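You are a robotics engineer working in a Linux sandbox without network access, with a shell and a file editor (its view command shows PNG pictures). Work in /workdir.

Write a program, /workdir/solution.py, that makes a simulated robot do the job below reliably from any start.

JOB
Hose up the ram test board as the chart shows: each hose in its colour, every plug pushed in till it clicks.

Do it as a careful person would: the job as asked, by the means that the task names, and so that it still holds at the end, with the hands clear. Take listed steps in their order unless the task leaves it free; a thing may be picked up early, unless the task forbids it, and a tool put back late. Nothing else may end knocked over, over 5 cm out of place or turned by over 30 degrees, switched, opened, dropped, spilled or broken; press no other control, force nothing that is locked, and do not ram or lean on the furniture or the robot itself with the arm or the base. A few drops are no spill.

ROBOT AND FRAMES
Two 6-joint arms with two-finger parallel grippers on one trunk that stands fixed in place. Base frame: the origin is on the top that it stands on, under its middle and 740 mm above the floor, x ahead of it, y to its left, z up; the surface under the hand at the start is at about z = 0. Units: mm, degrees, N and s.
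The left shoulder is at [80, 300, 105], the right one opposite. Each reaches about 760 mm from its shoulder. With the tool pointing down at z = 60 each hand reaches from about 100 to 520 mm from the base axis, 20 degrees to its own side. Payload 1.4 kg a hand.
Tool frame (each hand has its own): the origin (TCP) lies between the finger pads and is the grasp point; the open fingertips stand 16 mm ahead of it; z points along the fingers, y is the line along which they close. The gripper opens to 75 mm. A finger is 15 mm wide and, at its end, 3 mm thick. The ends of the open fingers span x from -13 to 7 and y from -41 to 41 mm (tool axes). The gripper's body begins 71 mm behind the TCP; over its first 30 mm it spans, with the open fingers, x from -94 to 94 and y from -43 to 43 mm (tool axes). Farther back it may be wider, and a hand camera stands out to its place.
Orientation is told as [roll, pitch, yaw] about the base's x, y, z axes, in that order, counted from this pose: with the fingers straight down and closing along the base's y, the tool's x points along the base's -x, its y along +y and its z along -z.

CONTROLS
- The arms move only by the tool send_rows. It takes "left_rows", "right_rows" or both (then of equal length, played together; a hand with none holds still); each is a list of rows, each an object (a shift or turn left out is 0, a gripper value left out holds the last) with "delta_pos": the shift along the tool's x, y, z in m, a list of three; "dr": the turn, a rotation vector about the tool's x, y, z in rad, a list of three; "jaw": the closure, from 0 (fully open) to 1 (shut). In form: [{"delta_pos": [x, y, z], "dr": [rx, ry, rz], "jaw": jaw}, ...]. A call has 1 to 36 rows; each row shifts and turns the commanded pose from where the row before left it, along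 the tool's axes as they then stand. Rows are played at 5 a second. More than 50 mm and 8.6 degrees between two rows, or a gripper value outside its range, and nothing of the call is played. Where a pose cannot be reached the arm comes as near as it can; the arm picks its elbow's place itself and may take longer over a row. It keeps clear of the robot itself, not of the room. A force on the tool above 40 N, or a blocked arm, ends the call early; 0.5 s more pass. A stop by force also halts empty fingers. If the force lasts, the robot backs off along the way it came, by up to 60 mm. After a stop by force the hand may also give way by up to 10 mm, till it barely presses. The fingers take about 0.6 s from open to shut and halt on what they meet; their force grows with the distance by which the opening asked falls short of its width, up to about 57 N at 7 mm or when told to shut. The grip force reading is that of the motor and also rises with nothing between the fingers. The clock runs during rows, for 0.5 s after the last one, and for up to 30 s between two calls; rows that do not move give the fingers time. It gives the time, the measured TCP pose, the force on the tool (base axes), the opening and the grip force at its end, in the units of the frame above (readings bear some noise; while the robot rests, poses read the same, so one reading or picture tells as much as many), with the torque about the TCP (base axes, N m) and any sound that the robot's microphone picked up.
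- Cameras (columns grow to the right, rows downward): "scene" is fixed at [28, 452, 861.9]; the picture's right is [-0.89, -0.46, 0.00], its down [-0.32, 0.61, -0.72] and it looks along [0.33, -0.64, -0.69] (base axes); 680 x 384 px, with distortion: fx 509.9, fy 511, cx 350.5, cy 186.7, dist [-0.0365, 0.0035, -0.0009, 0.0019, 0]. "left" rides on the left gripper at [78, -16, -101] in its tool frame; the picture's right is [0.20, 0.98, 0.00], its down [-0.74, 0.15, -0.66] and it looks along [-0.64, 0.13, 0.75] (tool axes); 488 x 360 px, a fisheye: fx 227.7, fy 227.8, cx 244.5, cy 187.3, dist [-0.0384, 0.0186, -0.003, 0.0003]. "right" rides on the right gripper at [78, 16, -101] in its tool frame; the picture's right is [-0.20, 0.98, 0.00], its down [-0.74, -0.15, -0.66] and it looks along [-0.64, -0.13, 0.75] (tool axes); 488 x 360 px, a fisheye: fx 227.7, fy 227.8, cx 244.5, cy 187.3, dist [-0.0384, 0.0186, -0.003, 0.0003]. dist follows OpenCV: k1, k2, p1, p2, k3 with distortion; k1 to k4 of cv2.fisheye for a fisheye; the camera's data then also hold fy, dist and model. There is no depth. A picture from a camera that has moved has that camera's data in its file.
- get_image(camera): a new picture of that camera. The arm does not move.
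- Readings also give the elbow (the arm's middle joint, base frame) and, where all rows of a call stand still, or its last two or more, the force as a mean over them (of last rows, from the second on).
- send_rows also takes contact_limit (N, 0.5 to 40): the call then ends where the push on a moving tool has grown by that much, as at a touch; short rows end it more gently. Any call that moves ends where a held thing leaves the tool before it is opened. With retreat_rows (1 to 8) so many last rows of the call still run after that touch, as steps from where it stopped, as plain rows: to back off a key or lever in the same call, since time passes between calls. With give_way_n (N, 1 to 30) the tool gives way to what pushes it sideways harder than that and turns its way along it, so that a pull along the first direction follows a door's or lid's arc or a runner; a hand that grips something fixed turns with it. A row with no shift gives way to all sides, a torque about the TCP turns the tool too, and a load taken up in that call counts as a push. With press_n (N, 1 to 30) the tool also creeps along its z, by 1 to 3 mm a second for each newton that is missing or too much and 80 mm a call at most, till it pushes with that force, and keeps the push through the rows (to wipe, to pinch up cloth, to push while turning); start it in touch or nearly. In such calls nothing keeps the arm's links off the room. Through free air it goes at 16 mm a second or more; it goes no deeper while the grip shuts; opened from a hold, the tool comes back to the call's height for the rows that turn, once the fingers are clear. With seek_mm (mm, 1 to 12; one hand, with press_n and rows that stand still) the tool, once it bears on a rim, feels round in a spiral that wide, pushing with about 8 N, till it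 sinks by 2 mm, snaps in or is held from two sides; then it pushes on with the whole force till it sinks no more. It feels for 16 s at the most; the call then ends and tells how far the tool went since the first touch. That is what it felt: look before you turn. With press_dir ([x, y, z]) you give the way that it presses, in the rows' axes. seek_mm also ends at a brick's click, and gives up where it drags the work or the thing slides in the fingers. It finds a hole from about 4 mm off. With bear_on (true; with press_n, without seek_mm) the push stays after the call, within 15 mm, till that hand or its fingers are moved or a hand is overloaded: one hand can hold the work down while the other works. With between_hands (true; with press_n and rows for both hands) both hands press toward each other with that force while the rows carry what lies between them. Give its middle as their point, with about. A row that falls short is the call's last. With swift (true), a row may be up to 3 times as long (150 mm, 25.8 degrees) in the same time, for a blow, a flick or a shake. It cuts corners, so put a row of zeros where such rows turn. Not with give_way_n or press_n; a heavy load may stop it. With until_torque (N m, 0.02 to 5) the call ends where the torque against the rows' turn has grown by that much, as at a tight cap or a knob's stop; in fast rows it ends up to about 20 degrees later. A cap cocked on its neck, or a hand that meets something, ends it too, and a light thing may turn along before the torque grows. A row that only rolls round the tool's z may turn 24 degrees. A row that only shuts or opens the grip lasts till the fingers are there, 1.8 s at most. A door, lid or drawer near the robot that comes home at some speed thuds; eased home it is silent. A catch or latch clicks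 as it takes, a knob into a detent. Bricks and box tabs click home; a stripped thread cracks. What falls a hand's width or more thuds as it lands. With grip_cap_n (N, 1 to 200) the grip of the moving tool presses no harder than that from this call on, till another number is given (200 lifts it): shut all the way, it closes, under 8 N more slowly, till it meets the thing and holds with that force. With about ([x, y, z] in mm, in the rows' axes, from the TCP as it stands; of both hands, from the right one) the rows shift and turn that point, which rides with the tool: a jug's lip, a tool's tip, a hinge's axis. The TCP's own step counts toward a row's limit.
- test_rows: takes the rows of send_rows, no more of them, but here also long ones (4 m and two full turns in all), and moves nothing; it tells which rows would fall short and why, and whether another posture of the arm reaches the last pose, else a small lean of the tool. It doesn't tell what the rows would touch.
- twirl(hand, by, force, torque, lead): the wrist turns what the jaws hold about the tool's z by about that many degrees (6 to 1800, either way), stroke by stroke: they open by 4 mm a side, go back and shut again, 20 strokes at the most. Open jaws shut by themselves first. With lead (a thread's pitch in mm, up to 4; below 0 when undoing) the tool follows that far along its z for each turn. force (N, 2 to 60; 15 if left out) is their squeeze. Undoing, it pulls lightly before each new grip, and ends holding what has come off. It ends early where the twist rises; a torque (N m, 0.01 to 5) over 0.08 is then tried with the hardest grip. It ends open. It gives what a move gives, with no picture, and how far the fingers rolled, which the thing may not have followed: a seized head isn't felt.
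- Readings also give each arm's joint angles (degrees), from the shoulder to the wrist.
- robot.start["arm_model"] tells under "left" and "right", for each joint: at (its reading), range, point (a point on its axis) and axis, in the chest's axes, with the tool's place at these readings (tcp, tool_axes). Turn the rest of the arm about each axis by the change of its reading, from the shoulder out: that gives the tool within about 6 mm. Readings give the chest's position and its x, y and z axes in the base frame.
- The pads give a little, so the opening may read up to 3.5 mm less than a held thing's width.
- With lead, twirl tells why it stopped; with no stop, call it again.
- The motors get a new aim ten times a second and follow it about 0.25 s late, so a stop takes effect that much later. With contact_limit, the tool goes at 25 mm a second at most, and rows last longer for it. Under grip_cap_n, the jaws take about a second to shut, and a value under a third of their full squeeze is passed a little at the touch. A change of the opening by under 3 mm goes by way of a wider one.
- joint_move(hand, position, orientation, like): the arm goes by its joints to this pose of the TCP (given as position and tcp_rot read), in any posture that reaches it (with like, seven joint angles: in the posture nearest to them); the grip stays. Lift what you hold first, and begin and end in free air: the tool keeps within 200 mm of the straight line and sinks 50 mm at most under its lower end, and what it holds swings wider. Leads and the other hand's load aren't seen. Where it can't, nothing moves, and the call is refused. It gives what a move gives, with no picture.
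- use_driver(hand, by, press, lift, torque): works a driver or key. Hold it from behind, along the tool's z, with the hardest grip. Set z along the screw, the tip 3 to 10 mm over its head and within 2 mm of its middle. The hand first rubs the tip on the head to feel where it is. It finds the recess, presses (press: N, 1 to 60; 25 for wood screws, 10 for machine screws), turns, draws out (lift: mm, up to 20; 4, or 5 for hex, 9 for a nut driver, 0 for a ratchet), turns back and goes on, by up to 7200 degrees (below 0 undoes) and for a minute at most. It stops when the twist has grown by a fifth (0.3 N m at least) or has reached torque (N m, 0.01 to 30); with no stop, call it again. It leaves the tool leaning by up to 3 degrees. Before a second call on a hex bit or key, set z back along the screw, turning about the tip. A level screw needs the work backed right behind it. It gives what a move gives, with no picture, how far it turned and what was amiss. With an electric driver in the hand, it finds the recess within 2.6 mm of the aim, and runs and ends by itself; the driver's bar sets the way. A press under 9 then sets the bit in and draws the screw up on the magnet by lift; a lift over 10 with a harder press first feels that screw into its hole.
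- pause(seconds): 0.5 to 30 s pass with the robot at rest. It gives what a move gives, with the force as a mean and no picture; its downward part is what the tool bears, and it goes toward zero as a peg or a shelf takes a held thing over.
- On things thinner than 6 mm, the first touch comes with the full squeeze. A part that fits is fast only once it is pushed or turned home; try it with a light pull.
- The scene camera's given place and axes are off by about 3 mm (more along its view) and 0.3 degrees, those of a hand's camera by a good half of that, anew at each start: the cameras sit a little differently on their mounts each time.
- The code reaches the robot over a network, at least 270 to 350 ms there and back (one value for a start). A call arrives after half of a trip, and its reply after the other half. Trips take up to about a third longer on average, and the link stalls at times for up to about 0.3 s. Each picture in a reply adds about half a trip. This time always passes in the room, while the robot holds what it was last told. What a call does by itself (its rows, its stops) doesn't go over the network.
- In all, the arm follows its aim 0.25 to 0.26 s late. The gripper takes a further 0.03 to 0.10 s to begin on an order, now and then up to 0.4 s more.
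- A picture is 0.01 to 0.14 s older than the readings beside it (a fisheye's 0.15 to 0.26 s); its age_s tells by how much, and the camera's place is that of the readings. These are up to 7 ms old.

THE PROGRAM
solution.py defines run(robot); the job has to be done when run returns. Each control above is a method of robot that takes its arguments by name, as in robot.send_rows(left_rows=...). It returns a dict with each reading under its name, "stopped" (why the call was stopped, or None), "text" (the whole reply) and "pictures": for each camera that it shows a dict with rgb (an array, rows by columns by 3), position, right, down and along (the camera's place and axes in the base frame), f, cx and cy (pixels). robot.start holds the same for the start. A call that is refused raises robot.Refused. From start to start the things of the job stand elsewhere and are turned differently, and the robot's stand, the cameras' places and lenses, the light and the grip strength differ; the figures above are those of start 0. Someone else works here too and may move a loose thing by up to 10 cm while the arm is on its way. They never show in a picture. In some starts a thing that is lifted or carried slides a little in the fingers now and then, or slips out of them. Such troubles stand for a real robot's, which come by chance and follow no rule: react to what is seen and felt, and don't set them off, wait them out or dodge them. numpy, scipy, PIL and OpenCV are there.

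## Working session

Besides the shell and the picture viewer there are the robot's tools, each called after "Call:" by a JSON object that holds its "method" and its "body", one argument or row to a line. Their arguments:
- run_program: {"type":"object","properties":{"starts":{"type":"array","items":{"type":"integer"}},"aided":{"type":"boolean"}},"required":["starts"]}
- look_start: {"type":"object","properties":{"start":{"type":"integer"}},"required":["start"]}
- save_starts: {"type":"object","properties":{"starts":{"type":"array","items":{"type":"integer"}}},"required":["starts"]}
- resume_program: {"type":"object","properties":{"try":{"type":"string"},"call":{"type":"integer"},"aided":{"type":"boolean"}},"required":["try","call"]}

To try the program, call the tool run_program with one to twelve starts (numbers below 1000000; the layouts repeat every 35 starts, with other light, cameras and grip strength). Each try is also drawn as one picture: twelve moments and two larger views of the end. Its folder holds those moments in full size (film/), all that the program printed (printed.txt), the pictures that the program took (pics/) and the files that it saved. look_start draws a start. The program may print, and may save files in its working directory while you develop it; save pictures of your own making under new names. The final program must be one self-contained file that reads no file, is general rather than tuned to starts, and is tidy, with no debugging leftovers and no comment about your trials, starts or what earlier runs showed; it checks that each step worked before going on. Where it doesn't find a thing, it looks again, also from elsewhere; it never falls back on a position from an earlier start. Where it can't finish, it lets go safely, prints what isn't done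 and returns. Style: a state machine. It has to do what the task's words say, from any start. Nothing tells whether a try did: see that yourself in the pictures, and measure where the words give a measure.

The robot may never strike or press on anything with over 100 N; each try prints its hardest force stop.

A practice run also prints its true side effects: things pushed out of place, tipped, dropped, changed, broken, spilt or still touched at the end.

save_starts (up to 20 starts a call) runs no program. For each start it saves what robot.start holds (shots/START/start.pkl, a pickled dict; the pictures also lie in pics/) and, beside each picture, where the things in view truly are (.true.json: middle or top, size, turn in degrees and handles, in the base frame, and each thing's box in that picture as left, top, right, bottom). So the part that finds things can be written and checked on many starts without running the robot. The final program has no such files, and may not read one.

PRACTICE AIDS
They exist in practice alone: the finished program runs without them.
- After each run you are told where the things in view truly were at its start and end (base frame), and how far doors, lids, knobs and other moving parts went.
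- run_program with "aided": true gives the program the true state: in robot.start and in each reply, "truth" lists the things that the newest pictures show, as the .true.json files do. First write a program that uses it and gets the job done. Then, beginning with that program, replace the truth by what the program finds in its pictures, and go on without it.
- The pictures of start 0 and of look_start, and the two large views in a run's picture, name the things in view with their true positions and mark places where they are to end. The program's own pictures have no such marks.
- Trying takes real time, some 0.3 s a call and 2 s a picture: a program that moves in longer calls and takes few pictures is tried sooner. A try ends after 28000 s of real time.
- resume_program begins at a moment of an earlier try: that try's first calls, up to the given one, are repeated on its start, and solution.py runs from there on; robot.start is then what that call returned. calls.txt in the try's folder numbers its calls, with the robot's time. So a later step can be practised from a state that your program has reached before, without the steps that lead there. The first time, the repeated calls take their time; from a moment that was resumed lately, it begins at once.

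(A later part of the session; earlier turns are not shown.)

Call:
{"method": "run_program", "body": {
  "starts": [147,104,133,168,169,105,107,110,114,126,122,103],
  "aided": true
}}

```text
start 147: the program ran to its end; ended at 2127 s after 515 calls; force stops 0; side effects: none; picture: runs/020_start147/film.png
truly, at the start (base frame, mm): black air hose middle [304.0, 123.0, 6.0]; black hose plug middle [138.0, 114.0, 7.0], turned -90.0 degrees; black hose plug middle [469.0, 136.0, 7.0], turned -83.0 degrees; blue air hose middle [240.0, 112.0, 4.0]; blue hose plug middle [84.0, 58.0, 8.0], turned -71.0 degrees; blue hose plug middle [397.0, 167.0, 8.0], turned -71.0 degrees; orange air hose middle [113.0, -298.0, 5.0]; orange hose plug middle [275.0, -335.0, 8.0], turned -103.0 degrees; blue air hose middle [268.0, -391.0, 4.0]; blue hose plug middle [431.0, -361.0, 8.0], turned -80.0 degrees; orange air hose middle [141.0, -398.0, 5.0]; orange hose plug middle [-24.0, -410.0, 8.0], turned -86.0 degrees; orange hose plug middle [307.0, -395.0, 9.0], turned -92.0 degrees; hose chart middle [481.0, -115.0, 133.0], turned -90.0 degrees; new gas diffuser middle [255.0, 505.0, 14.0], turned 90.0 degrees; torch leaflet middle [479.0, 645.0, 133.0], turned -90.0 degrees
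truly, at the end (base frame, mm): black air hose middle [191.0, -22.0, 141.0]; black hose plug middle [180.0, 26.0, 56.0], turned -163.0 degrees; black hose plug middle [180.0, -66.0, 55.0], turned -154.0 degrees; blue air hose middle [259.0, -158.0, 126.0]; blue hose plug middle [291.0, -147.0, 56.0], turned -78.0 degrees; blue hose plug middle [179.0, -189.0, 58.0], turned -95.0 degrees; orange air hose middle [239.0, -251.0, 135.0]; orange hose plug middle [180.0, -233.0, 56.0], turned -155.0 degrees; orange hose plug middle [290.0, -228.0, 55.0], turned -170.0 degrees; blue air hose middle [230.0, -95.0, 141.0]; blue hose plug middle [179.0, -107.0, 56.0], turned -138.0 degrees; blue hose plug middle [291.0, -92.0, 56.0], turned -25.0 degrees; orange air hose middle [242.0, -83.0, 135.0]; orange hose plug middle [290.0, -13.0, 55.0], turned 167.0 degrees; orange hose plug middle [180.0, -148.0, 56.0], turned 34.0 degrees; new gas diffuser middle [255.0, 505.0, 14.0], turned 90.0 degrees
hand_over: the blue plug has moved
hand_over: the fingers did not shut on the plug alone
hand_over: the blue plug has moved
hand_over: the blue plug has moved
pick: the orange plug is not where it was expected

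start 104: the program ran to its end; ended at 2505 s after 610 calls; force stops 0; side effects: hose orange b is still touched; picture: runs/020_start104/film.png
truly, at the start (base frame, mm): black air hose middle [197.0, 128.0, 5.0]; black hose plug middle [32.0, 123.0, 7.0], turned -89.0 degrees; black hose plug middle [363.0, 128.0, 7.0], turned -90.0 degrees; blue air hose middle [285.0, 210.0, 5.0]; blue hose plug middle [451.0, 221.0, 8.0], turned -86.0 degrees; orange air hose middle [140.0, -320.0, 5.0]; orange hose plug middle [-24.0, -301.0, 8.0], turned -97.0 degrees; orange hose plug middle [305.0, -339.0, 8.0], turned -97.0 degrees; blue air hose middle [181.0, -425.0, 5.0]; blue hose plug middle [347.0, -433.0, 8.0], turned -93.0 degrees; orange air hose middle [183.0, -501.0, 5.0]; orange hose plug middle [348.0, -522.0, 8.0], turned -97.0 degrees; hose chart middle [452.0, -121.0, 133.0], turned -88.0 degrees; new gas diffuser middle [255.0, 505.0, 14.0], turned 90.0 degrees; wooden tip block middle [165.0, 505.0, 7.0], turned -90.0 degrees; torch leaflet middle [479.0, 645.0, 133.0], turned -90.0 degrees
truly, at the end (base frame, mm): black air hose middle [195.0, -38.0, 136.0]; black hose plug middle [180.0, 26.0, 56.0], turned -175.0 degrees; black hose plug middle [180.0, -66.0, 55.0], turned 81.0 degrees; blue air hose middle [244.0, -178.0, 142.0]; blue hose plug middle [180.0, -191.0, 57.0], turned -123.0 degrees; blue hose plug middle [291.0, -147.0, 56.0], turned -15.0 degrees; orange air hose middle [355.0, 123.0, 304.0]; orange hose plug middle [338.0, 105.0, 181.0], turned -66.0 degrees; orange hose plug middle [452.0, 76.0, 377.0], turned -119.0 degrees; blue air hose middle [217.0, -132.0, 104.0]; blue hose plug middle [180.0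, -106.0, 56.0], turned -76.0 degrees; orange air hose middle [241.0, -91.0, 133.0]; orange hose plug middle [290.0, -14.0, 56.0], turned -49.0 degrees; orange hose plug middle [180.0, -148.0, 56.0], turned -165.0 degrees; new gas diffuser middle [255.0, 505.0, 14.0], turned 90.0 degrees; new contact tip middle [165.0, 505.0, 26.0], turned 90.0 degrees
plug_second: there is no way to the port
plug_second: there is no way to the port
plug_second: there is no way to the port
plug_second: there is no way to the port
plug_second: there is no way to the port
plug_second: there is no way to the port
plug_second: the plug does not go into B2
plug_second: the plug does not go into B2

start 133: the program ran to its end; ended at 2505 s after 593 calls; force stops 0; side effects: hose orange a is still touched; picture: runs/020_start133/film.png
truly, at the start (base frame, mm): black air hose middle [175.0, 81.0, 5.0]; black hose plug middle [10.0, 96.0, 7.0], turned -96.0 degrees; black hose plug middle [339.0, 61.0, 7.0], turned -97.0 degrees; blue air hose middle [355.0, 106.0, 5.0]; blue hose plug middle [190.0, 110.0, 8.0], turned -91.0 degrees; blue hose plug middle [521.0, 101.0, 8.0], turned -92.0 degrees; orange air hose middle [157.0, -430.0, 5.0]; orange hose plug middle [-4.0, -469.0, 8.0], turned -77.0 degrees; orange hose plug middle [318.0, -392.0, 8.0], turned -77.0 degrees; blue air hose middle [119.0, -408.0, 8.0]; blue hose plug middle [-38.0, -354.0, 7.0], turned -110.0 degrees; blue hose plug middle [274.0, -466.0, 8.0], turned -112.0 degrees; orange air hose middle [245.0, -514.0, 5.0]; orange hose plug middle [83.0, -549.0, 8.0], turned -78.0 degrees; orange hose plug middle [407.0, -481.0, 8.0], turned -78.0 degrees; hose chart middle [473.0, -176.0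, 133.0], turned -90.0 degrees
truly, at the end (base frame, mm): black air hose middle [196.0, -81.0, 135.0]; black hose plug middle [182.0, -25.0, 57.0], turned -174.0 degrees; black hose plug middle [180.0, -115.0, 56.0], turned 23.0 degrees; blue air hose middle [233.0, -227.0, 142.0]; blue hose plug middle [180.0, -241.0, 55.0], turned -156.0 degrees; blue hose plug middle [290.0, -197.0, 56.0], turned -23.0 degrees; orange air hose middle [377.0, 87.0, 252.0]; orange hose plug middle [411.0, 55.0, 320.0], turned 2.0 degrees; orange hose plug middle [376.0, 114.0, 107.0], turned -116.0 degrees; blue air hose middle [243.0, -162.0, 139.0]; blue hose plug middle [180.0, -156.0, 55.0], turned 26.0 degrees; blue hose plug middle [291.0, -144.0, 56.0], turned 84.0 degrees; orange air hose middle [237.0, -134.0, 136.0]; orange hose plug middle [290.0, -64.0, 56.0], turned -80.0 degrees; orange hose plug middle [180.0, -199.0, 55.0], turned 175.0 degrees; new gas diffuser middle [255.0, 455.0, 14.0], turned 90.0 degrees
plug_first: a pose is out of reach
pick: the fingers did not shut on the plug alone
hand_over: there is no free way for the arm
hand_over: the orange plug has moved
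hand_over: the orange plug has moved
hand_over: the fingers did not shut on the plug alone
hand_over: there is no free way for the arm
hand_over: the orange plug is not where it was expected
plug_first: the plug has slipped from the right hand
hand_over: the fingers did not shut on the plug alone
hand_over: the fingers did not shut on the plug alone
hand_over: the fingers did not shut on the plug alone
hand_over: there is no free way for the arm

start 168: the program ran to its end; ended at 1851 s after 456 calls; force stops 0; side effects: none; picture: runs/020_start168/film.png
truly, at the start (base frame, mm): black air hose middle [175.0, 81.0, 5.0]; black hose plug middle [10.0, 96.0, 7.0], turned -96.0 degrees; black hose plug middle [339.0, 61.0, 7.0], turned -97.0 degrees; blue air hose middle [355.0, 106.0, 5.0]; blue hose plug middle [190.0, 110.0, 8.0], turned -91.0 degrees; blue hose plug middle [521.0, 101.0, 8.0], turned -92.0 degrees; orange air hose middle [157.0, -430.0, 5.0]; orange hose plug middle [-4.0, -469.0, 8.0], turned -77.0 degrees; orange hose plug middle [318.0, -392.0, 8.0], turned -77.0 degrees; blue air hose middle [119.0, -408.0, 8.0]; blue hose plug middle [-38.0, -354.0, 7.0], turned -110.0 degrees; blue hose plug middle [274.0, -466.0, 8.0], turned -112.0 degrees; orange air hose middle [245.0, -514.0, 5.0]; orange hose plug middle [83.0, -549.0, 8.0], turned -78.0 degrees; orange hose plug middle [407.0, -481.0, 8.0], turned -78.0 degrees; hose chart middle [473.0, -176.0, 133.0], turned -90.0 degrees
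truly, at the end (base frame, mm): black air hose middle [185.0, -73.0, 141.0]; black hose plug middle [180.0, -25.0, 56.0], turned -41.0 degrees; black hose plug middle [180.0, -115.0, 55.0], turned 71.0 degrees; blue air hose middle [230.0, -252.0, 100.0]; blue hose plug middle [179.0, -240.0, 56.0], turned -169.0 degrees; blue hose plug middle [290.0, -198.0, 56.0], turned -13.0 degrees; orange air hose middle [222.0, -309.0, 128.0]; orange hose plug middle [290.0, -278.0, 55.0], turned 68.0 degrees; orange hose plug middle [179.0, -282.0, 56.0], turned -42.0 degrees; blue air hose middle [232.0, -194.0, 106.0]; blue hose plug middle [180.0, -156.0, 56.0], turned -30.0 degrees; blue hose plug middle [290.0, -144.0, 56.0], turned 121.0 degrees; orange air hose middle [239.0, -134.0, 137.0]; orange hose plug middle [290.0, -64.0, 56.0], turned -78.0 degrees; orange hose plug middle [180.0, -198.0, 58.0], turned 175.0 degrees; new gas diffuser middle [255.0, 455.0, 14.0], turned 90.0 degrees
hand_over: there is no free way for the arm
hand_over: there is no free way for the arm
hand_over: there is no free way for the arm
hand_over: there is no free way for the arm
hand_over: there is no free way for the arm
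hand_over: there is no free way for the arm
hand_over: there is no free way for the arm
hand_over: the orange plug has moved

start 169: the program ran to its end; ended at 1859 s after 466 calls; force stops 0; side effects: none; picture: runs/020_start169/film.png
truly, at the start (base frame, mm): black air hose middle [135.0, 249.0, 5.0]; black hose plug middle [295.0, 204.0, 8.0], turned -108.0 degrees; blue air hose middle [282.0, 221.0, 5.0]; blue hose plug middle [119.0, 190.0, 8.0], turned -79.0 degrees; blue hose plug middle [445.0, 252.0, 8.0], turned -79.0 degrees; orange air hose middle [149.0, -211.0, 5.0]; orange hose plug middle [-10.0, -166.0, 8.0], turned -106.0 degrees; orange hose plug middle [309.0, -256.0, 8.0], turned -106.0 degrees; blue air hose middle [308.0, -346.0, 5.0]; blue hose plug middle [153.0, -288.0, 8.0], turned -110.0 degrees; blue hose plug middle [463.0, -404.0, 8.0], turned -111.0 degrees; orange air hose middle [170.0, -369.0, 5.0]; orange hose plug middle [4.0, -378.0, 8.0], turned -87.0 degrees; orange hose plug middle [335.0, -362.0, 8.0], turned -88.0 degrees; hose chart middle [479.0, -15.0, 133.0], turned -90.0 degrees; new gas diffuser middle [255.0, 605.0, 14.0], turned 90.0 degrees
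truly, at the end (base frame, mm): black air hose middle [189.0, 83.0, 143.0]; black hose plug middle [180.0, 34.0, 56.0], turned -106.0 degrees; black hose plug middle [180.0, 126.0, 55.0], turned 81.0 degrees; blue air hose middle [237.0, -77.0, 140.0]; blue hose plug middle [290.0, -46.0, 57.0], turned -162.0 degrees; blue hose plug middle [180.0, -91.0, 55.0], turned 7.0 degrees; orange air hose middle [238.0, -141.0, 140.0]; orange hose plug middle [180.0, -132.0, 56.0], turned -165.0 degrees; orange hose plug middle [290.0, -127.0, 55.0], turned -92.0 degrees; blue air hose middle [227.0, 15.0, 134.0]; blue hose plug middle [290.0, 7.0, 55.0], turned -97.0 degrees; blue hose plug middle [180.0, -7.0, 55.0], turned -49.0 degrees; orange air hose middle [233.0, 18.0, 135.0]; orange hose plug middle [290.0, 87.0, 55.0], turned -171.0 degrees; orange hose plug middle [180.0, -49.0, 55.0], turned 79.0 degrees; new gas diffuser middle [255.0, 605.0, 14.0], turned 90.0 degrees
find_board: the board is not in sight
pick: the fingers did not shut on the plug alone

start 105: the program ran to its end; ended at 626 s after 169 calls; force stops 0; side effects: none; picture: runs/020_start105/film.png
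truly, at the start (base frame, mm): black air hose middle [341.0, -47.0, 5.0]; black hose plug middle [176.0, -68.0, 7.0], turned -84.0 degrees; black hose plug middle [506.0, -32.0, 7.0], turned -84.0 degrees; blue air hose middle [393.0, 16.0, 5.0]; blue hose plug middle [230.0, -14.0, 8.0], turned -80.0 degrees; blue hose plug middle [556.0, 46.0, 8.0], turned -80.0 degrees; orange air hose middle [331.0, -490.0, 5.0]; orange hose plug middle [168.0, -461.0, 8.0], turned -100.0 degrees; orange hose plug middle [494.0, -520.0, 8.0], turned -100.0 degrees; blue air hose middle [337.0, -574.0, 5.0]; blue hose plug middle [172.0, -585.0, 8.0], turned -87.0 degrees; blue hose plug middle [503.0, -563.0, 8.0], turned -86.0 degrees; orange air hose middle [271.0, -620.0, 5.0]; orange hose plug middle [109.0, -584.0, 8.0], turned -103.0 degrees; orange hose plug middle [433.0, -655.0, 8.0], turned -102.0 degrees; new gas diffuser middle [405.0, 355.0, 14.0], turned 90.0 degrees
truly, at the end (base frame, mm): black air hose middle [341.0, -47.0, 5.0]; black hose plug middle [176.0, -68.0, 7.0], turned -84.0 degrees; black hose plug middle [506.0, -32.0, 7.0], turned -84.0 degrees; blue air hose middle [393.0, 16.0, 5.0]; blue hose plug middle [230.0, -14.0, 8.0], turned -80.0 degrees; blue hose plug middle [556.0, 46.0, 8.0], turned -80.0 degrees; orange air hose middle [368.0, -377.0, 142.0]; orange hose plug middle [440.0, -378.0, 56.0], turned -39.0 degrees; orange hose plug middle [322.0, -383.0, 63.0], turned -141.0 degrees; blue air hose middle [337.0, -574.0, 5.0]; blue hose plug middle [172.0, -585.0, 8.0], turned -87.0 degrees; blue hose plug middle [503.0, -563.0, 8.0], turned -86.0 degrees; orange air hose middle [271.0, -620.0, 5.0]; orange hose plug middle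 [109.0, -584.0, 8.0], turned -103.0 degrees; orange hose plug middle [433.0, -655.0, 8.0], turned -102.0 degrees; torch leaflet middle [629.0, 495.0, 133.0], turned -90.0 degrees
plug_second: the plug does not go into B2
unplug: there is no place for both hands over the board
unplug: there is no place for both hands over the board
unplug: there is no place for both hands over the board
unplug: there is no place for both hands over the board
unplug: there is no place for both hands over the board
unplug: there is no place for both hands over the board
unplug: there is no place for both hands over the board
unplug: there is no place for both hands over the board
unplug: there is no place for both hands over the board
unplug: there is no place for both hands over the board
unplug: there is no place for both hands over the board
unplug: there is no place for both hands over the board
unplug: there is no place for both hands over the board
unplug: there is no place for both hands over the board
unplug: there is no place for both hands over the board
unplug: there is no place for both hands over the board
unplug: there is no place for both hands over the board
unplug: there is no place for both hands over the board
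unplug: there is no place for both hands over the board
Not done: the black hose from OUT to P
Not done: the orange hose from NOSE1 to B1
Not done: the blue hose from TAIL1 to A1
Not done: the blue hose from TAIL2 to A2
Not done: the orange hose from NOSE2 to B2

start 107: the program ran to its end; ended at 1597 s after 397 calls; force stops 0; side effects: none; picture: runs/020_start107/film.png
truly, at the start (base frame, mm): black air hose middle [489.0, 289.0, 5.0]; black hose plug middle [324.0, 271.0, 7.0], turned -85.0 degrees; black hose plug middle [654.0, 302.0, 7.0], turned -85.0 degrees; blue air hose middle [345.0, 356.0, 5.0]; blue hose plug middle [180.0, 371.0, 8.0], turned -95.0 degrees; blue hose plug middle [510.0, 341.0, 8.0], turned -95.0 degrees; orange air hose middle [333.0, -158.0, 7.0]; orange hose plug middle [167.0, -159.0, 7.0], turned -95.0 degrees; orange hose plug middle [497.0, -140.0, 15.0], turned -78.0 degrees; blue air hose middle [441.0, -263.0, 4.0]; blue hose plug middle [276.0, -274.0, 8.0], turned -87.0 degrees; blue hose plug middle [606.0, -246.0, 8.0], turned -83.0 degrees; orange air hose middle [478.0, -340.0, 5.0]; orange hose plug middle [312.0, -346.0, 8.0], turned -88.0 degrees; orange hose plug middle [643.0, -335.0, 8.0], turned -88.0 degrees; hose chart middle [609.0, 23.0, 133.0], turned -90.0 degrees
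truly, at the end (base frame, mm): black air hose middle [339.0, 128.0, 142.0]; black hose plug middle [330.0, 174.0, 56.0], turned -17.0 degrees; black hose plug middle [330.0, 85.0, 55.0], turned 18.0 degrees; blue air hose middle [370.0, 51.0, 139.0]; blue hose plug middle [329.0, 43.0, 56.0], turned 91.0 degrees; blue hose plug middle [440.0, 58.0, 56.0], turned 38.0 degrees; orange air hose middle [392.0, -68.0, 139.0]; orange hose plug middle [440.0, -78.0, 56.0], turned 24.0 degrees; orange hose plug middle [330.0, -83.0, 55.0], turned 57.0 degrees; blue air hose middle [392.0, -22.0, 141.0]; blue hose plug middle [330.0, -41.0, 55.0], turned -69.0 degrees; blue hose plug middle [440.0, 3.0, 55.0], turned -140.0 degrees; orange air hose middle [395.0, 62.0, 134.0]; orange hose plug middle [330.0, 1.0, 55.0], turned -95.0 degrees; orange hose plug middle [440.0, 137.0, 55.0], turned -16.0 degrees; new gas diffuser middle [405.0, 655.0, 14.0], turned 90.0 degrees
hand_over: the plug has slipped from the left hand
pick: the fingers did not shut on the plug alone

start 110: the program ran to its end; ended at 1771 s after 450 calls; force stops 0; side effects: none; picture: runs/020_start110/film.png
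truly, at the start (base frame, mm): black air hose middle [311.0, 288.0, 5.0]; black hose plug middle [151.0, 329.0, 7.0], turned -105.0 degrees; black hose plug middle [471.0, 241.0, 7.0], turned -106.0 degrees; blue air hose middle [486.0, 343.0, 5.0]; blue hose plug middle [327.0, 390.0, 8.0], turned -106.0 degrees; blue hose plug middle [645.0, 296.0, 8.0], turned -106.0 degrees; orange air hose middle [298.0, -174.0, 6.0]; orange hose plug middle [145.0, -111.0, 7.0], turned -119.0 degrees; orange hose plug middle [458.0, -213.0, 7.0], turned -97.0 degrees; blue air hose middle [270.0, -217.0, 5.0]; blue hose plug middle [108.0, -182.0, 8.0], turned -102.0 degrees; blue hose plug middle [432.0, -251.0, 8.0], turned -102.0 degrees; orange air hose middle [269.0, -344.0, 5.0]; orange hose plug middle [112.0, -397.0, 8.0], turned -71.0 degrees; orange hose plug middle [426.0, -292.0, 8.0], turned -72.0 degrees; hose chart middle [629.0, 35.0, 133.0], turned -90.0 degrees
truly, at the end (base frame, mm): black air hose middle [344.0, 130.0, 142.0]; black hose plug middle [330.0, 84.0, 56.0], turned -160.0 degrees; black hose plug middle [331.0, 175.0, 56.0], turned 144.0 degrees; blue air hose middle [387.0, -33.0, 140.0]; blue hose plug middle [440.0, 3.0, 56.0], turned -164.0 degrees; blue hose plug middle [329.0, -41.0, 56.0], turned 20.0 degrees; orange air hose middle [386.0, -80.0, 142.0]; orange hose plug middle [440.0, -77.0, 55.0], turned -31.0 degrees; orange hose plug middle [330.0, -83.0, 56.0], turned 109.0 degrees; blue air hose middle [374.0, 67.0, 103.0]; blue hose plug middle [441.0, 57.0, 55.0], turned 29.0 degrees; blue hose plug middle [330.0, 43.0, 55.0], turned -94.0 degrees; orange air hose middle [398.0, 65.0, 132.0]; orange hose plug middle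 [440.0, 137.0, 56.0], turned -7.0 degrees; orange hose plug middle [331.0, 1.0, 55.0], turned 35.0 degrees
plug_first: the plug has slipped from the right hand
pick: the black plug is not where it was expected
hand_over: the black plug has moved
hand_over: the orange plug is not where it was expected

start 114: the program ran to its end; ended at 1706 s after 439 calls; force stops 0; side effects: none; picture: runs/020_start114/film.png
truly, at the start (base frame, mm): black air hose middle [455.0, 300.0, 5.0]; black hose plug middle [290.0, 296.0, 7.0], turned -90.0 degrees; black hose plug middle [621.0, 297.0, 7.0], turned -90.0 degrees; blue air hose middle [322.0, 367.0, 5.0]; blue hose plug middle [158.0, 347.0, 8.0], turned -83.0 degrees; blue hose plug middle [487.0, 388.0, 8.0], turned -83.0 degrees; orange air hose middle [252.0, -149.0, 6.0]; orange hose plug middle [91.0, -110.0, 7.0], turned -107.0 degrees; orange hose plug middle [415.0, -181.0, 7.0], turned -99.0 degrees; blue air hose middle [362.0, -211.0, 6.0]; blue hose plug middle [204.0, -160.0, 7.0], turned -107.0 degrees; blue hose plug middle [519.0, -265.0, 7.0], turned -107.0 degrees; orange air hose middle [431.0, -255.0, 7.0]; orange hose plug middle [269.0, -289.0, 7.0], turned -74.0 degrees; orange hose plug middle [596.0, -242.0, 7.0], turned -92.0 degrees; new contact tip middle [315.0, 655.0, 26.0], turned 90.0 degrees
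truly, at the end (base frame, mm): black air hose middle [351.0, 127.0, 136.0]; black hose plug middle [329.0, 85.0, 56.0], turned -160.0 degrees; black hose plug middle [330.0, 175.0, 55.0], turned 140.0 degrees; blue air hose middle [386.0, 59.0, 140.0]; blue hose plug middle [330.0, 43.0, 55.0], turned -163.0 degrees; blue hose plug middle [441.0, 57.0, 56.0], turned -43.0 degrees; orange air hose middle [391.0, 68.0, 136.0]; orange hose plug middle [330.0, 1.0, 55.0], turned -61.0 degrees; orange hose plug middle [440.0, 136.0, 56.0], turned -30.0 degrees; blue air hose middle [387.0, -22.0, 141.0]; blue hose plug middle [330.0, -41.0, 55.0], turned -81.0 degrees; blue hose plug middle [440.0, 4.0, 56.0], turned 76.0 degrees; orange air hose middle [381.0, -74.0, 142.0]; orange hose plug middle [440.0, -77.0, 56.0], turned -25.0 degrees; orange hose plug middle [330.0, -83.0, 56.0], turned -149.0 degrees; torch leaflet middle [629.0, 795.0, 133.0], turned -90.0 degrees
pick: a move was cut short
hand_over: the black plug has moved
unplug: the plug has slipped from the left hand

start 126: the program ran to its end; ended at 1738 s after 437 calls; force stops 0; side effects: none; picture: runs/020_start126/film.png
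truly, at the start (base frame, mm): black air hose middle [440.0, 201.0, 5.0]; black hose plug middle [288.0, 137.0, 7.0], turned -66.0 degrees; black hose plug middle [601.0, 236.0, 7.0], turned -84.0 degrees; blue air hose middle [288.0, 173.0, 7.0]; blue hose plug middle [123.0, 172.0, 7.0], turned -85.0 degrees; blue hose plug middle [454.0, 162.0, 8.0], turned -96.0 degrees; orange air hose middle [298.0, -337.0, 9.0]; orange hose plug middle [139.0, -385.0, 7.0], turned -160.0 degrees; orange hose plug middle [459.0, -297.0, 8.0], turned 10.0 degrees; blue air hose middle [383.0, -310.0, 4.0]; blue hose plug middle [220.0, -279.0, 8.0], turned -102.0 degrees; blue hose plug middle [547.0, -335.0, 8.0], turned -97.0 degrees; orange air hose middle [316.0, -343.0, 6.0]; orange hose plug middle [160.0, -288.0, 7.0], turned -108.0 degrees; orange hose plug middle [466.0, -414.0, 7.0], turned -118.0 degrees; new gas diffuser middle [405.0, 555.0, 14.0], turned 90.0 degrees
truly, at the end (base frame, mm): black air hose middle [335.0, 29.0, 144.0]; black hose plug middle [331.0, 75.0, 56.0], turned -149.0 degrees; black hose plug middle [330.0, -15.0, 55.0], turned 35.0 degrees; blue air hose middle [393.0, -127.0, 140.0]; blue hose plug middle [440.0, -96.0, 56.0], turned 166.0 degrees; blue hose plug middle [330.0, -141.0, 55.0], turned 96.0 degrees; orange air hose middle [388.0, -29.0, 136.0]; orange hose plug middle [331.0, -99.0, 55.0], turned -65.0 degrees; orange hose plug middle [439.0, 37.0, 55.0], turned 114.0 degrees; blue air hose middle [397.0, -52.0, 140.0]; blue hose plug middle [330.0, -58.0, 56.0], turned -37.0 degrees; blue hose plug middle [440.0, -43.0, 55.0], turned -77.0 degrees; orange air hose middle [384.0, -177.0, 143.0]; orange hose plug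 middle [330.0, -183.0, 55.0], turned 70.0 degrees; orange hose plug middle [440.0, -177.0, 56.0], turned 160.0 degrees; torch leaflet middle [629.0, 695.0, 133.0], turned -90.0 degrees
plug_second: the plug has slipped from the right hand
hand_over: the blue plug has moved
hand_over: the blue plug has moved

start 122: the program ran to its end; ended at 1431 s after 353 calls; force stops 0; side effects: none; picture: runs/020_start122/film.png
truly, at the start (base frame, mm): black air hose middle [222.0, 121.0, 5.0]; black hose plug middle [57.0, 138.0, 7.0], turned -97.0 degrees; black hose plug middle [386.0, 100.0, 7.0], turned -97.0 degrees; blue air hose middle [464.0, 161.0, 5.0]; blue hose plug middle [301.0, 187.0, 8.0], turned -99.0 degrees; blue hose plug middle [628.0, 136.0, 8.0], turned -99.0 degrees; orange air hose middle [394.0, -360.0, 5.0]; orange hose plug middle [228.0, -368.0, 8.0], turned -87.0 degrees; blue air hose middle [382.0, -418.0, 5.0]; blue hose plug middle [217.0, -411.0, 8.0], turned -92.0 degrees; blue hose plug middle [548.0, -425.0, 8.0], turned -92.0 degrees; orange air hose middle [245.0, -487.0, 5.0]; orange hose plug middle [79.0, -492.0, 8.0], turned -88.0 degrees; orange hose plug middle [410.0, -482.0, 8.0], turned -88.0 degrees; new gas diffuser middle [355.0, 505.0, 14.0], turned 90.0 degrees; new contact tip middle [265.0, 505.0, 26.0], turned 90.0 degrees
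truly, at the end (base frame, mm): black air hose middle [295.0, -32.0, 138.0]; black hose plug middle [281.0, -64.0, 56.0], turned -132.0 degrees; black hose plug middle [280.0, 25.0, 55.0], turned -50.0 degrees; blue air hose middle [329.0, -94.0, 142.0]; blue hose plug middle [391.0, -92.0, 56.0], turned -166.0 degrees; blue hose plug middle [280.0, -107.0, 55.0], turned 24.0 degrees; orange air hose middle [330.0, -224.0, 142.0]; orange hose plug middle [391.0, -227.0, 56.0], turned -20.0 degrees; orange hose plug middle [280.0, -233.0, 55.0], turned -120.0 degrees; blue air hose middle [337.0, -174.0, 142.0]; blue hose plug middle [280.0, -192.0, 56.0], turned -111.0 degrees; blue hose plug middle [390.0, -146.0, 56.0], turned 77.0 degrees; orange air hose middle [344.0, -87.0, 134.0]; orange hose plug middle [390.0, -13.0, 56.0], turned 173.0 degrees; orange hose plug middle [280.0, -149.0, 55.0], turned 53.0 degrees; torch leaflet middle [579.0, 645.0, 133.0], turned -90.0 degrees
hand_over: the black plug is not where it was expected
plug_second: the plug has slipped from the left hand

start 103: the program ran to its end; ended at 1852 s after 467 calls; force stops 0; side effects: none; picture: runs/020_start103/film.png
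truly, at the start (base frame, mm): black air hose middle [476.0, 12.0, 5.0]; black hose plug middle [312.0, -13.0, 7.0], turned -82.0 degrees; black hose plug middle [641.0, 32.0, 7.0], turned -83.0 degrees; blue air hose middle [488.0, 104.0, 5.0]; blue hose plug middle [322.0, 115.0, 8.0], turned -94.0 degrees; blue hose plug middle [653.0, 94.0, 8.0], turned -94.0 degrees; orange air hose middle [447.0, -455.0, 5.0]; orange hose plug middle [281.0, -458.0, 8.0], turned -89.0 degrees; blue air hose middle [296.0, -416.0, 5.0]; blue hose plug middle [131.0, -405.0, 8.0], turned -94.0 degrees; blue hose plug middle [462.0, -428.0, 8.0], turned -94.0 degrees; orange air hose middle [453.0, -576.0, 5.0]; orange hose plug middle [288.0, -568.0, 8.0], turned -93.0 degrees; orange hose plug middle [619.0, -585.0, 8.0], turned -93.0 degrees; new gas diffuser middle [405.0, 405.0, 14.0], turned 90.0 degrees; new contact tip middle [315.0, 405.0, 26.0], turned 90.0 degrees
truly, at the end (base frame, mm): black air hose middle [330.0, -102.0, 136.0]; black hose plug middle [330.0, -75.0, 55.0], turned 24.0 degrees; black hose plug middle [330.0, -166.0, 56.0], turned -24.0 degrees; blue air hose middle [382.0, -277.0, 139.0]; blue hose plug middle [440.0, -246.0, 56.0], turned -166.0 degrees; blue hose plug middle [330.0, -291.0, 56.0], turned -15.0 degrees; orange air hose middle [377.0, -312.0, 136.0]; orange hose plug middle [441.0, -327.0, 56.0], turned -46.0 degrees; orange hose plug middle [330.0, -333.0, 55.0], turned 169.0 degrees; blue air hose middle [382.0, -221.0, 127.0]; blue hose plug middle [330.0, -206.0, 56.0], turned 110.0 degrees; blue hose plug middle [440.0, -193.0, 55.0], turned 79.0 degrees; orange air hose middle [395.0, -205.0, 125.0]; orange hose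 plug middle [439.0, -114.0, 56.0], turned -124.0 degrees; orange hose plug middle [331.0, -249.0, 56.0], turned -100.0 degrees; new contact tip middle [315.0, 405.0, 26.0], turned 90.0 degrees
plug_second: the plug has slipped from the right hand
hand_over: the plug has slipped from the left hand
```

```bash
cd /workdir; sed -n '/STATE lay_down/,$p' runs/020_start105/log.txt | cut -c1-250 | head -60
```

```text
[84 300] STATE lay_down ('orange', 'NOSE2', 'B2') ['left'] NOSE2
[89 316] STATE retake ('orange', 'NOSE2', 'B2') [] NOSE2
[90 322]   inspect right [ 254.6 -294.    20.2] hd -24
[94 334]   found [ 256.3 -248.8   12.8] off [ 1.7 45.2 -7.4] hd -11 tilt 43 scores [0.73, 0.67] truth orang [-0.3  0.8  5.2] tilt 32 yaw 140.0
[94 334]   approach cost 0.1 clear 13 bulge 19 slant 61 tight 0.00
[96 339]   exact [-0.5  0.2  1.9] 4.9 [0.67, 0.6, 0.75, 0.75]
[101 355]   take right op 14.6 hd -20 slant 61 at [-5.3  0.   6.9] tipz 8.5 crowd 0.22
[102 358] STATE plug_second ('orange', 'NOSE2', 'B2') ['right'] NOSE2
[109 378]   PORT B2 right hd 30 slant 61 hover [ 1.4 -1.9  7.7] lean [0.2 0.1] op 14.5  truth [-3.8  1.6  4.3] z 76.0 tilt 15 | right [-43. -15. 142.  26.  33. -58.] tcp [ 324. -387.   80.] slack 31; crowd 0.00 hose 0.00 cramp -2.64
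[110 386]    felt 9 [-1.9 -0.9 -5.9] lean [ 1.5 -0.5] op 14.5 
[112 391]    push 14 [-2.5 -2.  -8.1] lean [0.7 0.4] op 14.5  truth [-3.2  2.3  4.1] z 60.0 tilt 15
[114 399]    push 18 [-2.1 -2.2 -9.2] lean [0.5 0.9] op 14.3  truth [-3.5  2.3  4.2] z 59.0 tilt 15
[117 405]   PORT B2 right hd 30 slant 61 hover [6.  0.7 6.6] lean [-4.8 -0.3] op 14.3  truth [-4.2  1.3  4.5] z 75.0 tilt 20 | right [-45. -15. 146.  19.  28. -57.] tcp [ 325. -386.   77.] slack 26; crowd 0.00 hose 0.00 cramp -2.00
[118 413]    felt 9 [ 5.5  2.  -4.7] lean [-4.8 -0.6] op 14.3 
[120 418]    push 14 [ 7.4  1.9 -4.7] lean [-5.7  0. ] op 14.2  truth [-4.3  1.7  3.8] z 63.0 tilt 21
[122 427]    push 18 [ 8.1  2.6 -4.7] lean [-5.6  0.4] op 14.3  truth [-4.5  1.7  3.8] z 63.0 tilt 22
[127 439]   PORT B2 right hd 30 slant 61 hover [-4.  -0.5  6.8] lean [ 4.4 -0.2] op 14.2  truth [-3.9  1.5  4.3] z 75.0 tilt 12 | right [-42. -15. 139.  30.  37. -59.] tcp [ 321. -389.   80.] slack 35; crowd 0.00 hose 0.00 cramp -2.80
[128 447]    felt 9 [-5.3  1.7 -4.3] lean [ 4.8 -0.9] op 13.8 
[130 452]    push 14 [-4.9  0.9 -4.2] lean [ 4.2 -0. ] op 13.7  truth [-3.3  1.3  4.3] z 64.0 tilt 13
[132 461]    push 18 [-3.  -2.  -9.1] lean [4.1 1. ] op 13.5  truth [-3.   1.5  4.2] z 59.0 tilt 14
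[137 473]   PORT B2 right hd 30 slant 61 hover [ 0.1 -0.5  6.5] lean [ 0.4 -0.3] op 13.4  truth [-3.8  2.3  4.5] z 75.0 tilt 18 | right [-43. -15. 142.  26.  33. -58.] tcp [ 323. -388.   79.] slack 31; crowd 0.00 hose 0.00 cramp -2.63
[139 489]    felt 14 [-2.4 -0.7 -6. ] lean [ 1.5 -0.4] op 13.3 
[141 494]    push 14 [-3.1 -2.3 -7.6] lean [0.7 0.5] op 13.3  truth [-4.   2.1  3.6] z 60.0 tilt 18
[143 503]    push 18 [-1.8 -1.5 -8.6] lean [0.5 0.2] op 13.3  truth [-4.3  0.9  3.6] z 59.0 tilt 18
[148 515]   PORT B2 right hd 30 slant 61 hover [ 7.8 -0.1  6.4] lean [-6.4 -0.4] op 13.3  truth [-4.6  1.7  3.7] z 74.0 tilt 25 | right [-46. -15. 146.  17.  26. -56.] tcp [ 326. -387.   78.] slack 24; crowd 0.00 hose 0.00 cramp -1.73
[150 531]    felt 12 [-1.1 -1.2 -7.1] lean [-4.4 -1.5] op 13.2 
[152 536]    push 14 [-1.5 -1.6 -7.6] lean [-6.4 -0.3] op 13.2  truth [-4.3  1.3  3.7] z 60.0 tilt 25
[154 545]    push 18 [-1.8 -1.9 -8.2] lean [-6.5 -0.2] op 13.2  truth [-4.   1.6  4.3] z 60.0 tilt 25
[158 554]   PORT B2 right hd 30 slant 61 hover [-7.3 -0.3  6.3] lean [ 7.3 -0.3] op 13.2  truth [-3.4  2.4  4.9] z 75.0 tilt 11 | right [-41. -15. 138.  33.  40. -59.] tcp [ 319. -390.   79.] slack 37; crowd 0.00 hose 0.00 cramp -2.78
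[160 570]    felt 12 [-8.5  0.6 -3.7] lean [ 7.7 -0.8] op 13.2 
[162 575]    push 14 [-7.7  0.6 -4.2] lean [ 6.9 -0.3] op 13.2  truth [-4.3  1.1  4.3] z 64.0 tilt 11
[164 584]    push 18 [-7.2  0.4 -4.4] lean [ 6.5 -0.1] op 13.2  truth [-3.7  0.8  4.5] z 64.0 tilt 12
[166 588]   SETBACK plug_second the plug does not go into B2 line [1716, 2046, 1676] ['g', 'push_in']
[166 588] STATE unplug ('orange', 'NOSE2', 'B2') ['right'] NOSE2
[166 588] PLAN ['NOSE2', 'TAIL2', 'TAIL1', 'OUT', 'NOSE1'] ['right NOSE2 hd 50 c 1.0', 'right B2 hd -60 c 0.2']
[166 588]   NO CHOICE stations best slack -6.2 {'left': array([ 66.7,  69.6,  13.8,  39.7, 117.3,  16.7]), 'right': array([ -6.8,  40.6,  85.5, -17.2,  24.8,  -0.8])}
[166 588]   SETBACK unplug there is no place for both hands over the board line [1773, 2013, 1696] ['stations', 'stations']
[166 588] STATE unplug ('orange', 'NOSE2', 'B2') ['right'] NOSE2
[166 588] PLAN ['NOSE2', 'TAIL2', 'TAIL1', 'OUT', 'NOSE1'] ['right NOSE2 hd 50 c 1.0', 'right B2 hd -60 c 0.2']
[166 588]   NO CHOICE stations best slack -6.2 {'left': array([ 65.8,  69.5,  13.8,  38.3, 112.4,  13.2]), 'right': array([-20.1,   8.3,  98.4,  37.1,  81.9,  45.4])}
[166 588]   SETBACK unplug there is no place for both hands over the board line [1773, 2013, 1696] ['stations', 'stations']
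[166 588] STATE unplug ('orange', 'NOSE2', 'B2') ['right'] NOSE2
[166 588] PLAN ['NOSE2', 'TAIL2', 'TAIL1', 'OUT', 'NOSE1'] ['right NOSE2 hd 50 c 1.0', 'right B2 hd -60 c 0.2']
[166 588]   NO CHOICE stations best slack -6.2 {'left': array([ 70.9,  70.3,  13.8,  65.4, 145.7,  54.4]), 'right': array([-17.1,  39.3,  75.4,  -3.5, 110.8,  11.1])}
[166 588]   SETBACK unplug there is no place for both hands over the board line [1773, 2013, 1696] ['stations', 'stations']
[166 588] STATE unplug ('orange', 'NOSE2', 'B2') ['right'] NOSE2
[166 588] PLAN ['NOSE2', 'TAIL2', 'TAIL1', 'OUT', 'NOSE1'] ['right NOSE2 hd 50 c 1.0', 'right B2 hd -60 c 0.2']
[166 588]   NO CHOICE stations best slack -6.2 {'left': array([ 57.7,  69.5,  13.8,  37.7,  70.7, -11.2]), 'right': array([-17.2,  33.6,  70.7,  58.6,  39.7, -98. ])}
[166 588]   SETBACK unplug there is no place for both hands over the board line [1773, 2013, 1696] ['stations', 'stations']
[166 588] STATE unplug ('orange', 'NOSE2', 'B2') ['right'] NOSE2
[166 588] PLAN ['NOSE2', 'TAIL2', 'TAIL1', 'OUT', 'NOSE1'] ['right NOSE2 hd 50 c 1.0', 'right B2 hd -60 c 0.2']
[166 588]   NO CHOICE stations best slack -6.2 {'left': array([60.8, 69.3, 13.8, 36. , 86.3, -2.1]), 'right': array([-64.5,   3.4,  83.9,  73.5,  56.7,  28.9])}
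[166 588]   SETBACK unplug there is no place for both hands over the board line [1773, 2013, 1696] ['stations', 'stations']
[166 588] STATE unplug ('orange', 'NOSE2', 'B2') ['right'] NOSE2
[166 588] PLAN ['NOSE2', 'TAIL2', 'TAIL1', 'OUT', 'NOSE1'] ['right NOSE2 hd 50 c 1.0', 'right B2 hd -60 c 0.2']
[166 588]   NO CHOICE stations best slack -6.2 {'left': array([ 71.1,  70.5,  13.8,  72.4, 148.1,  63. ]), 'right': array([-23.3,   7.8,  72.7,  35.4, 132.1,  74.4])}
[166 588]   SETBACK unplug there is no place for both hands over the board line [1773, 2013, 1696] ['stations', 'stations']
[166 588] STATE unplug ('orange', 'NOSE2', 'B2') ['right'] NOSE2
[166 588] PLAN ['NOSE2', 'TAIL2', 'TAIL1', 'OUT', 'NOSE1'] ['right NOSE2 hd 50 c 1.0', 'right B2 hd -60 c 0.2']
[166 588]   NO CHOICE stations best slack -6.2 {'left': array([ 52. ,  70.3,  13.8,  68.1,  33.2, -57.8]), 'right': array([ -1.3,  30.1,  64. ,  43.9, 104.8,  99.8])}
```

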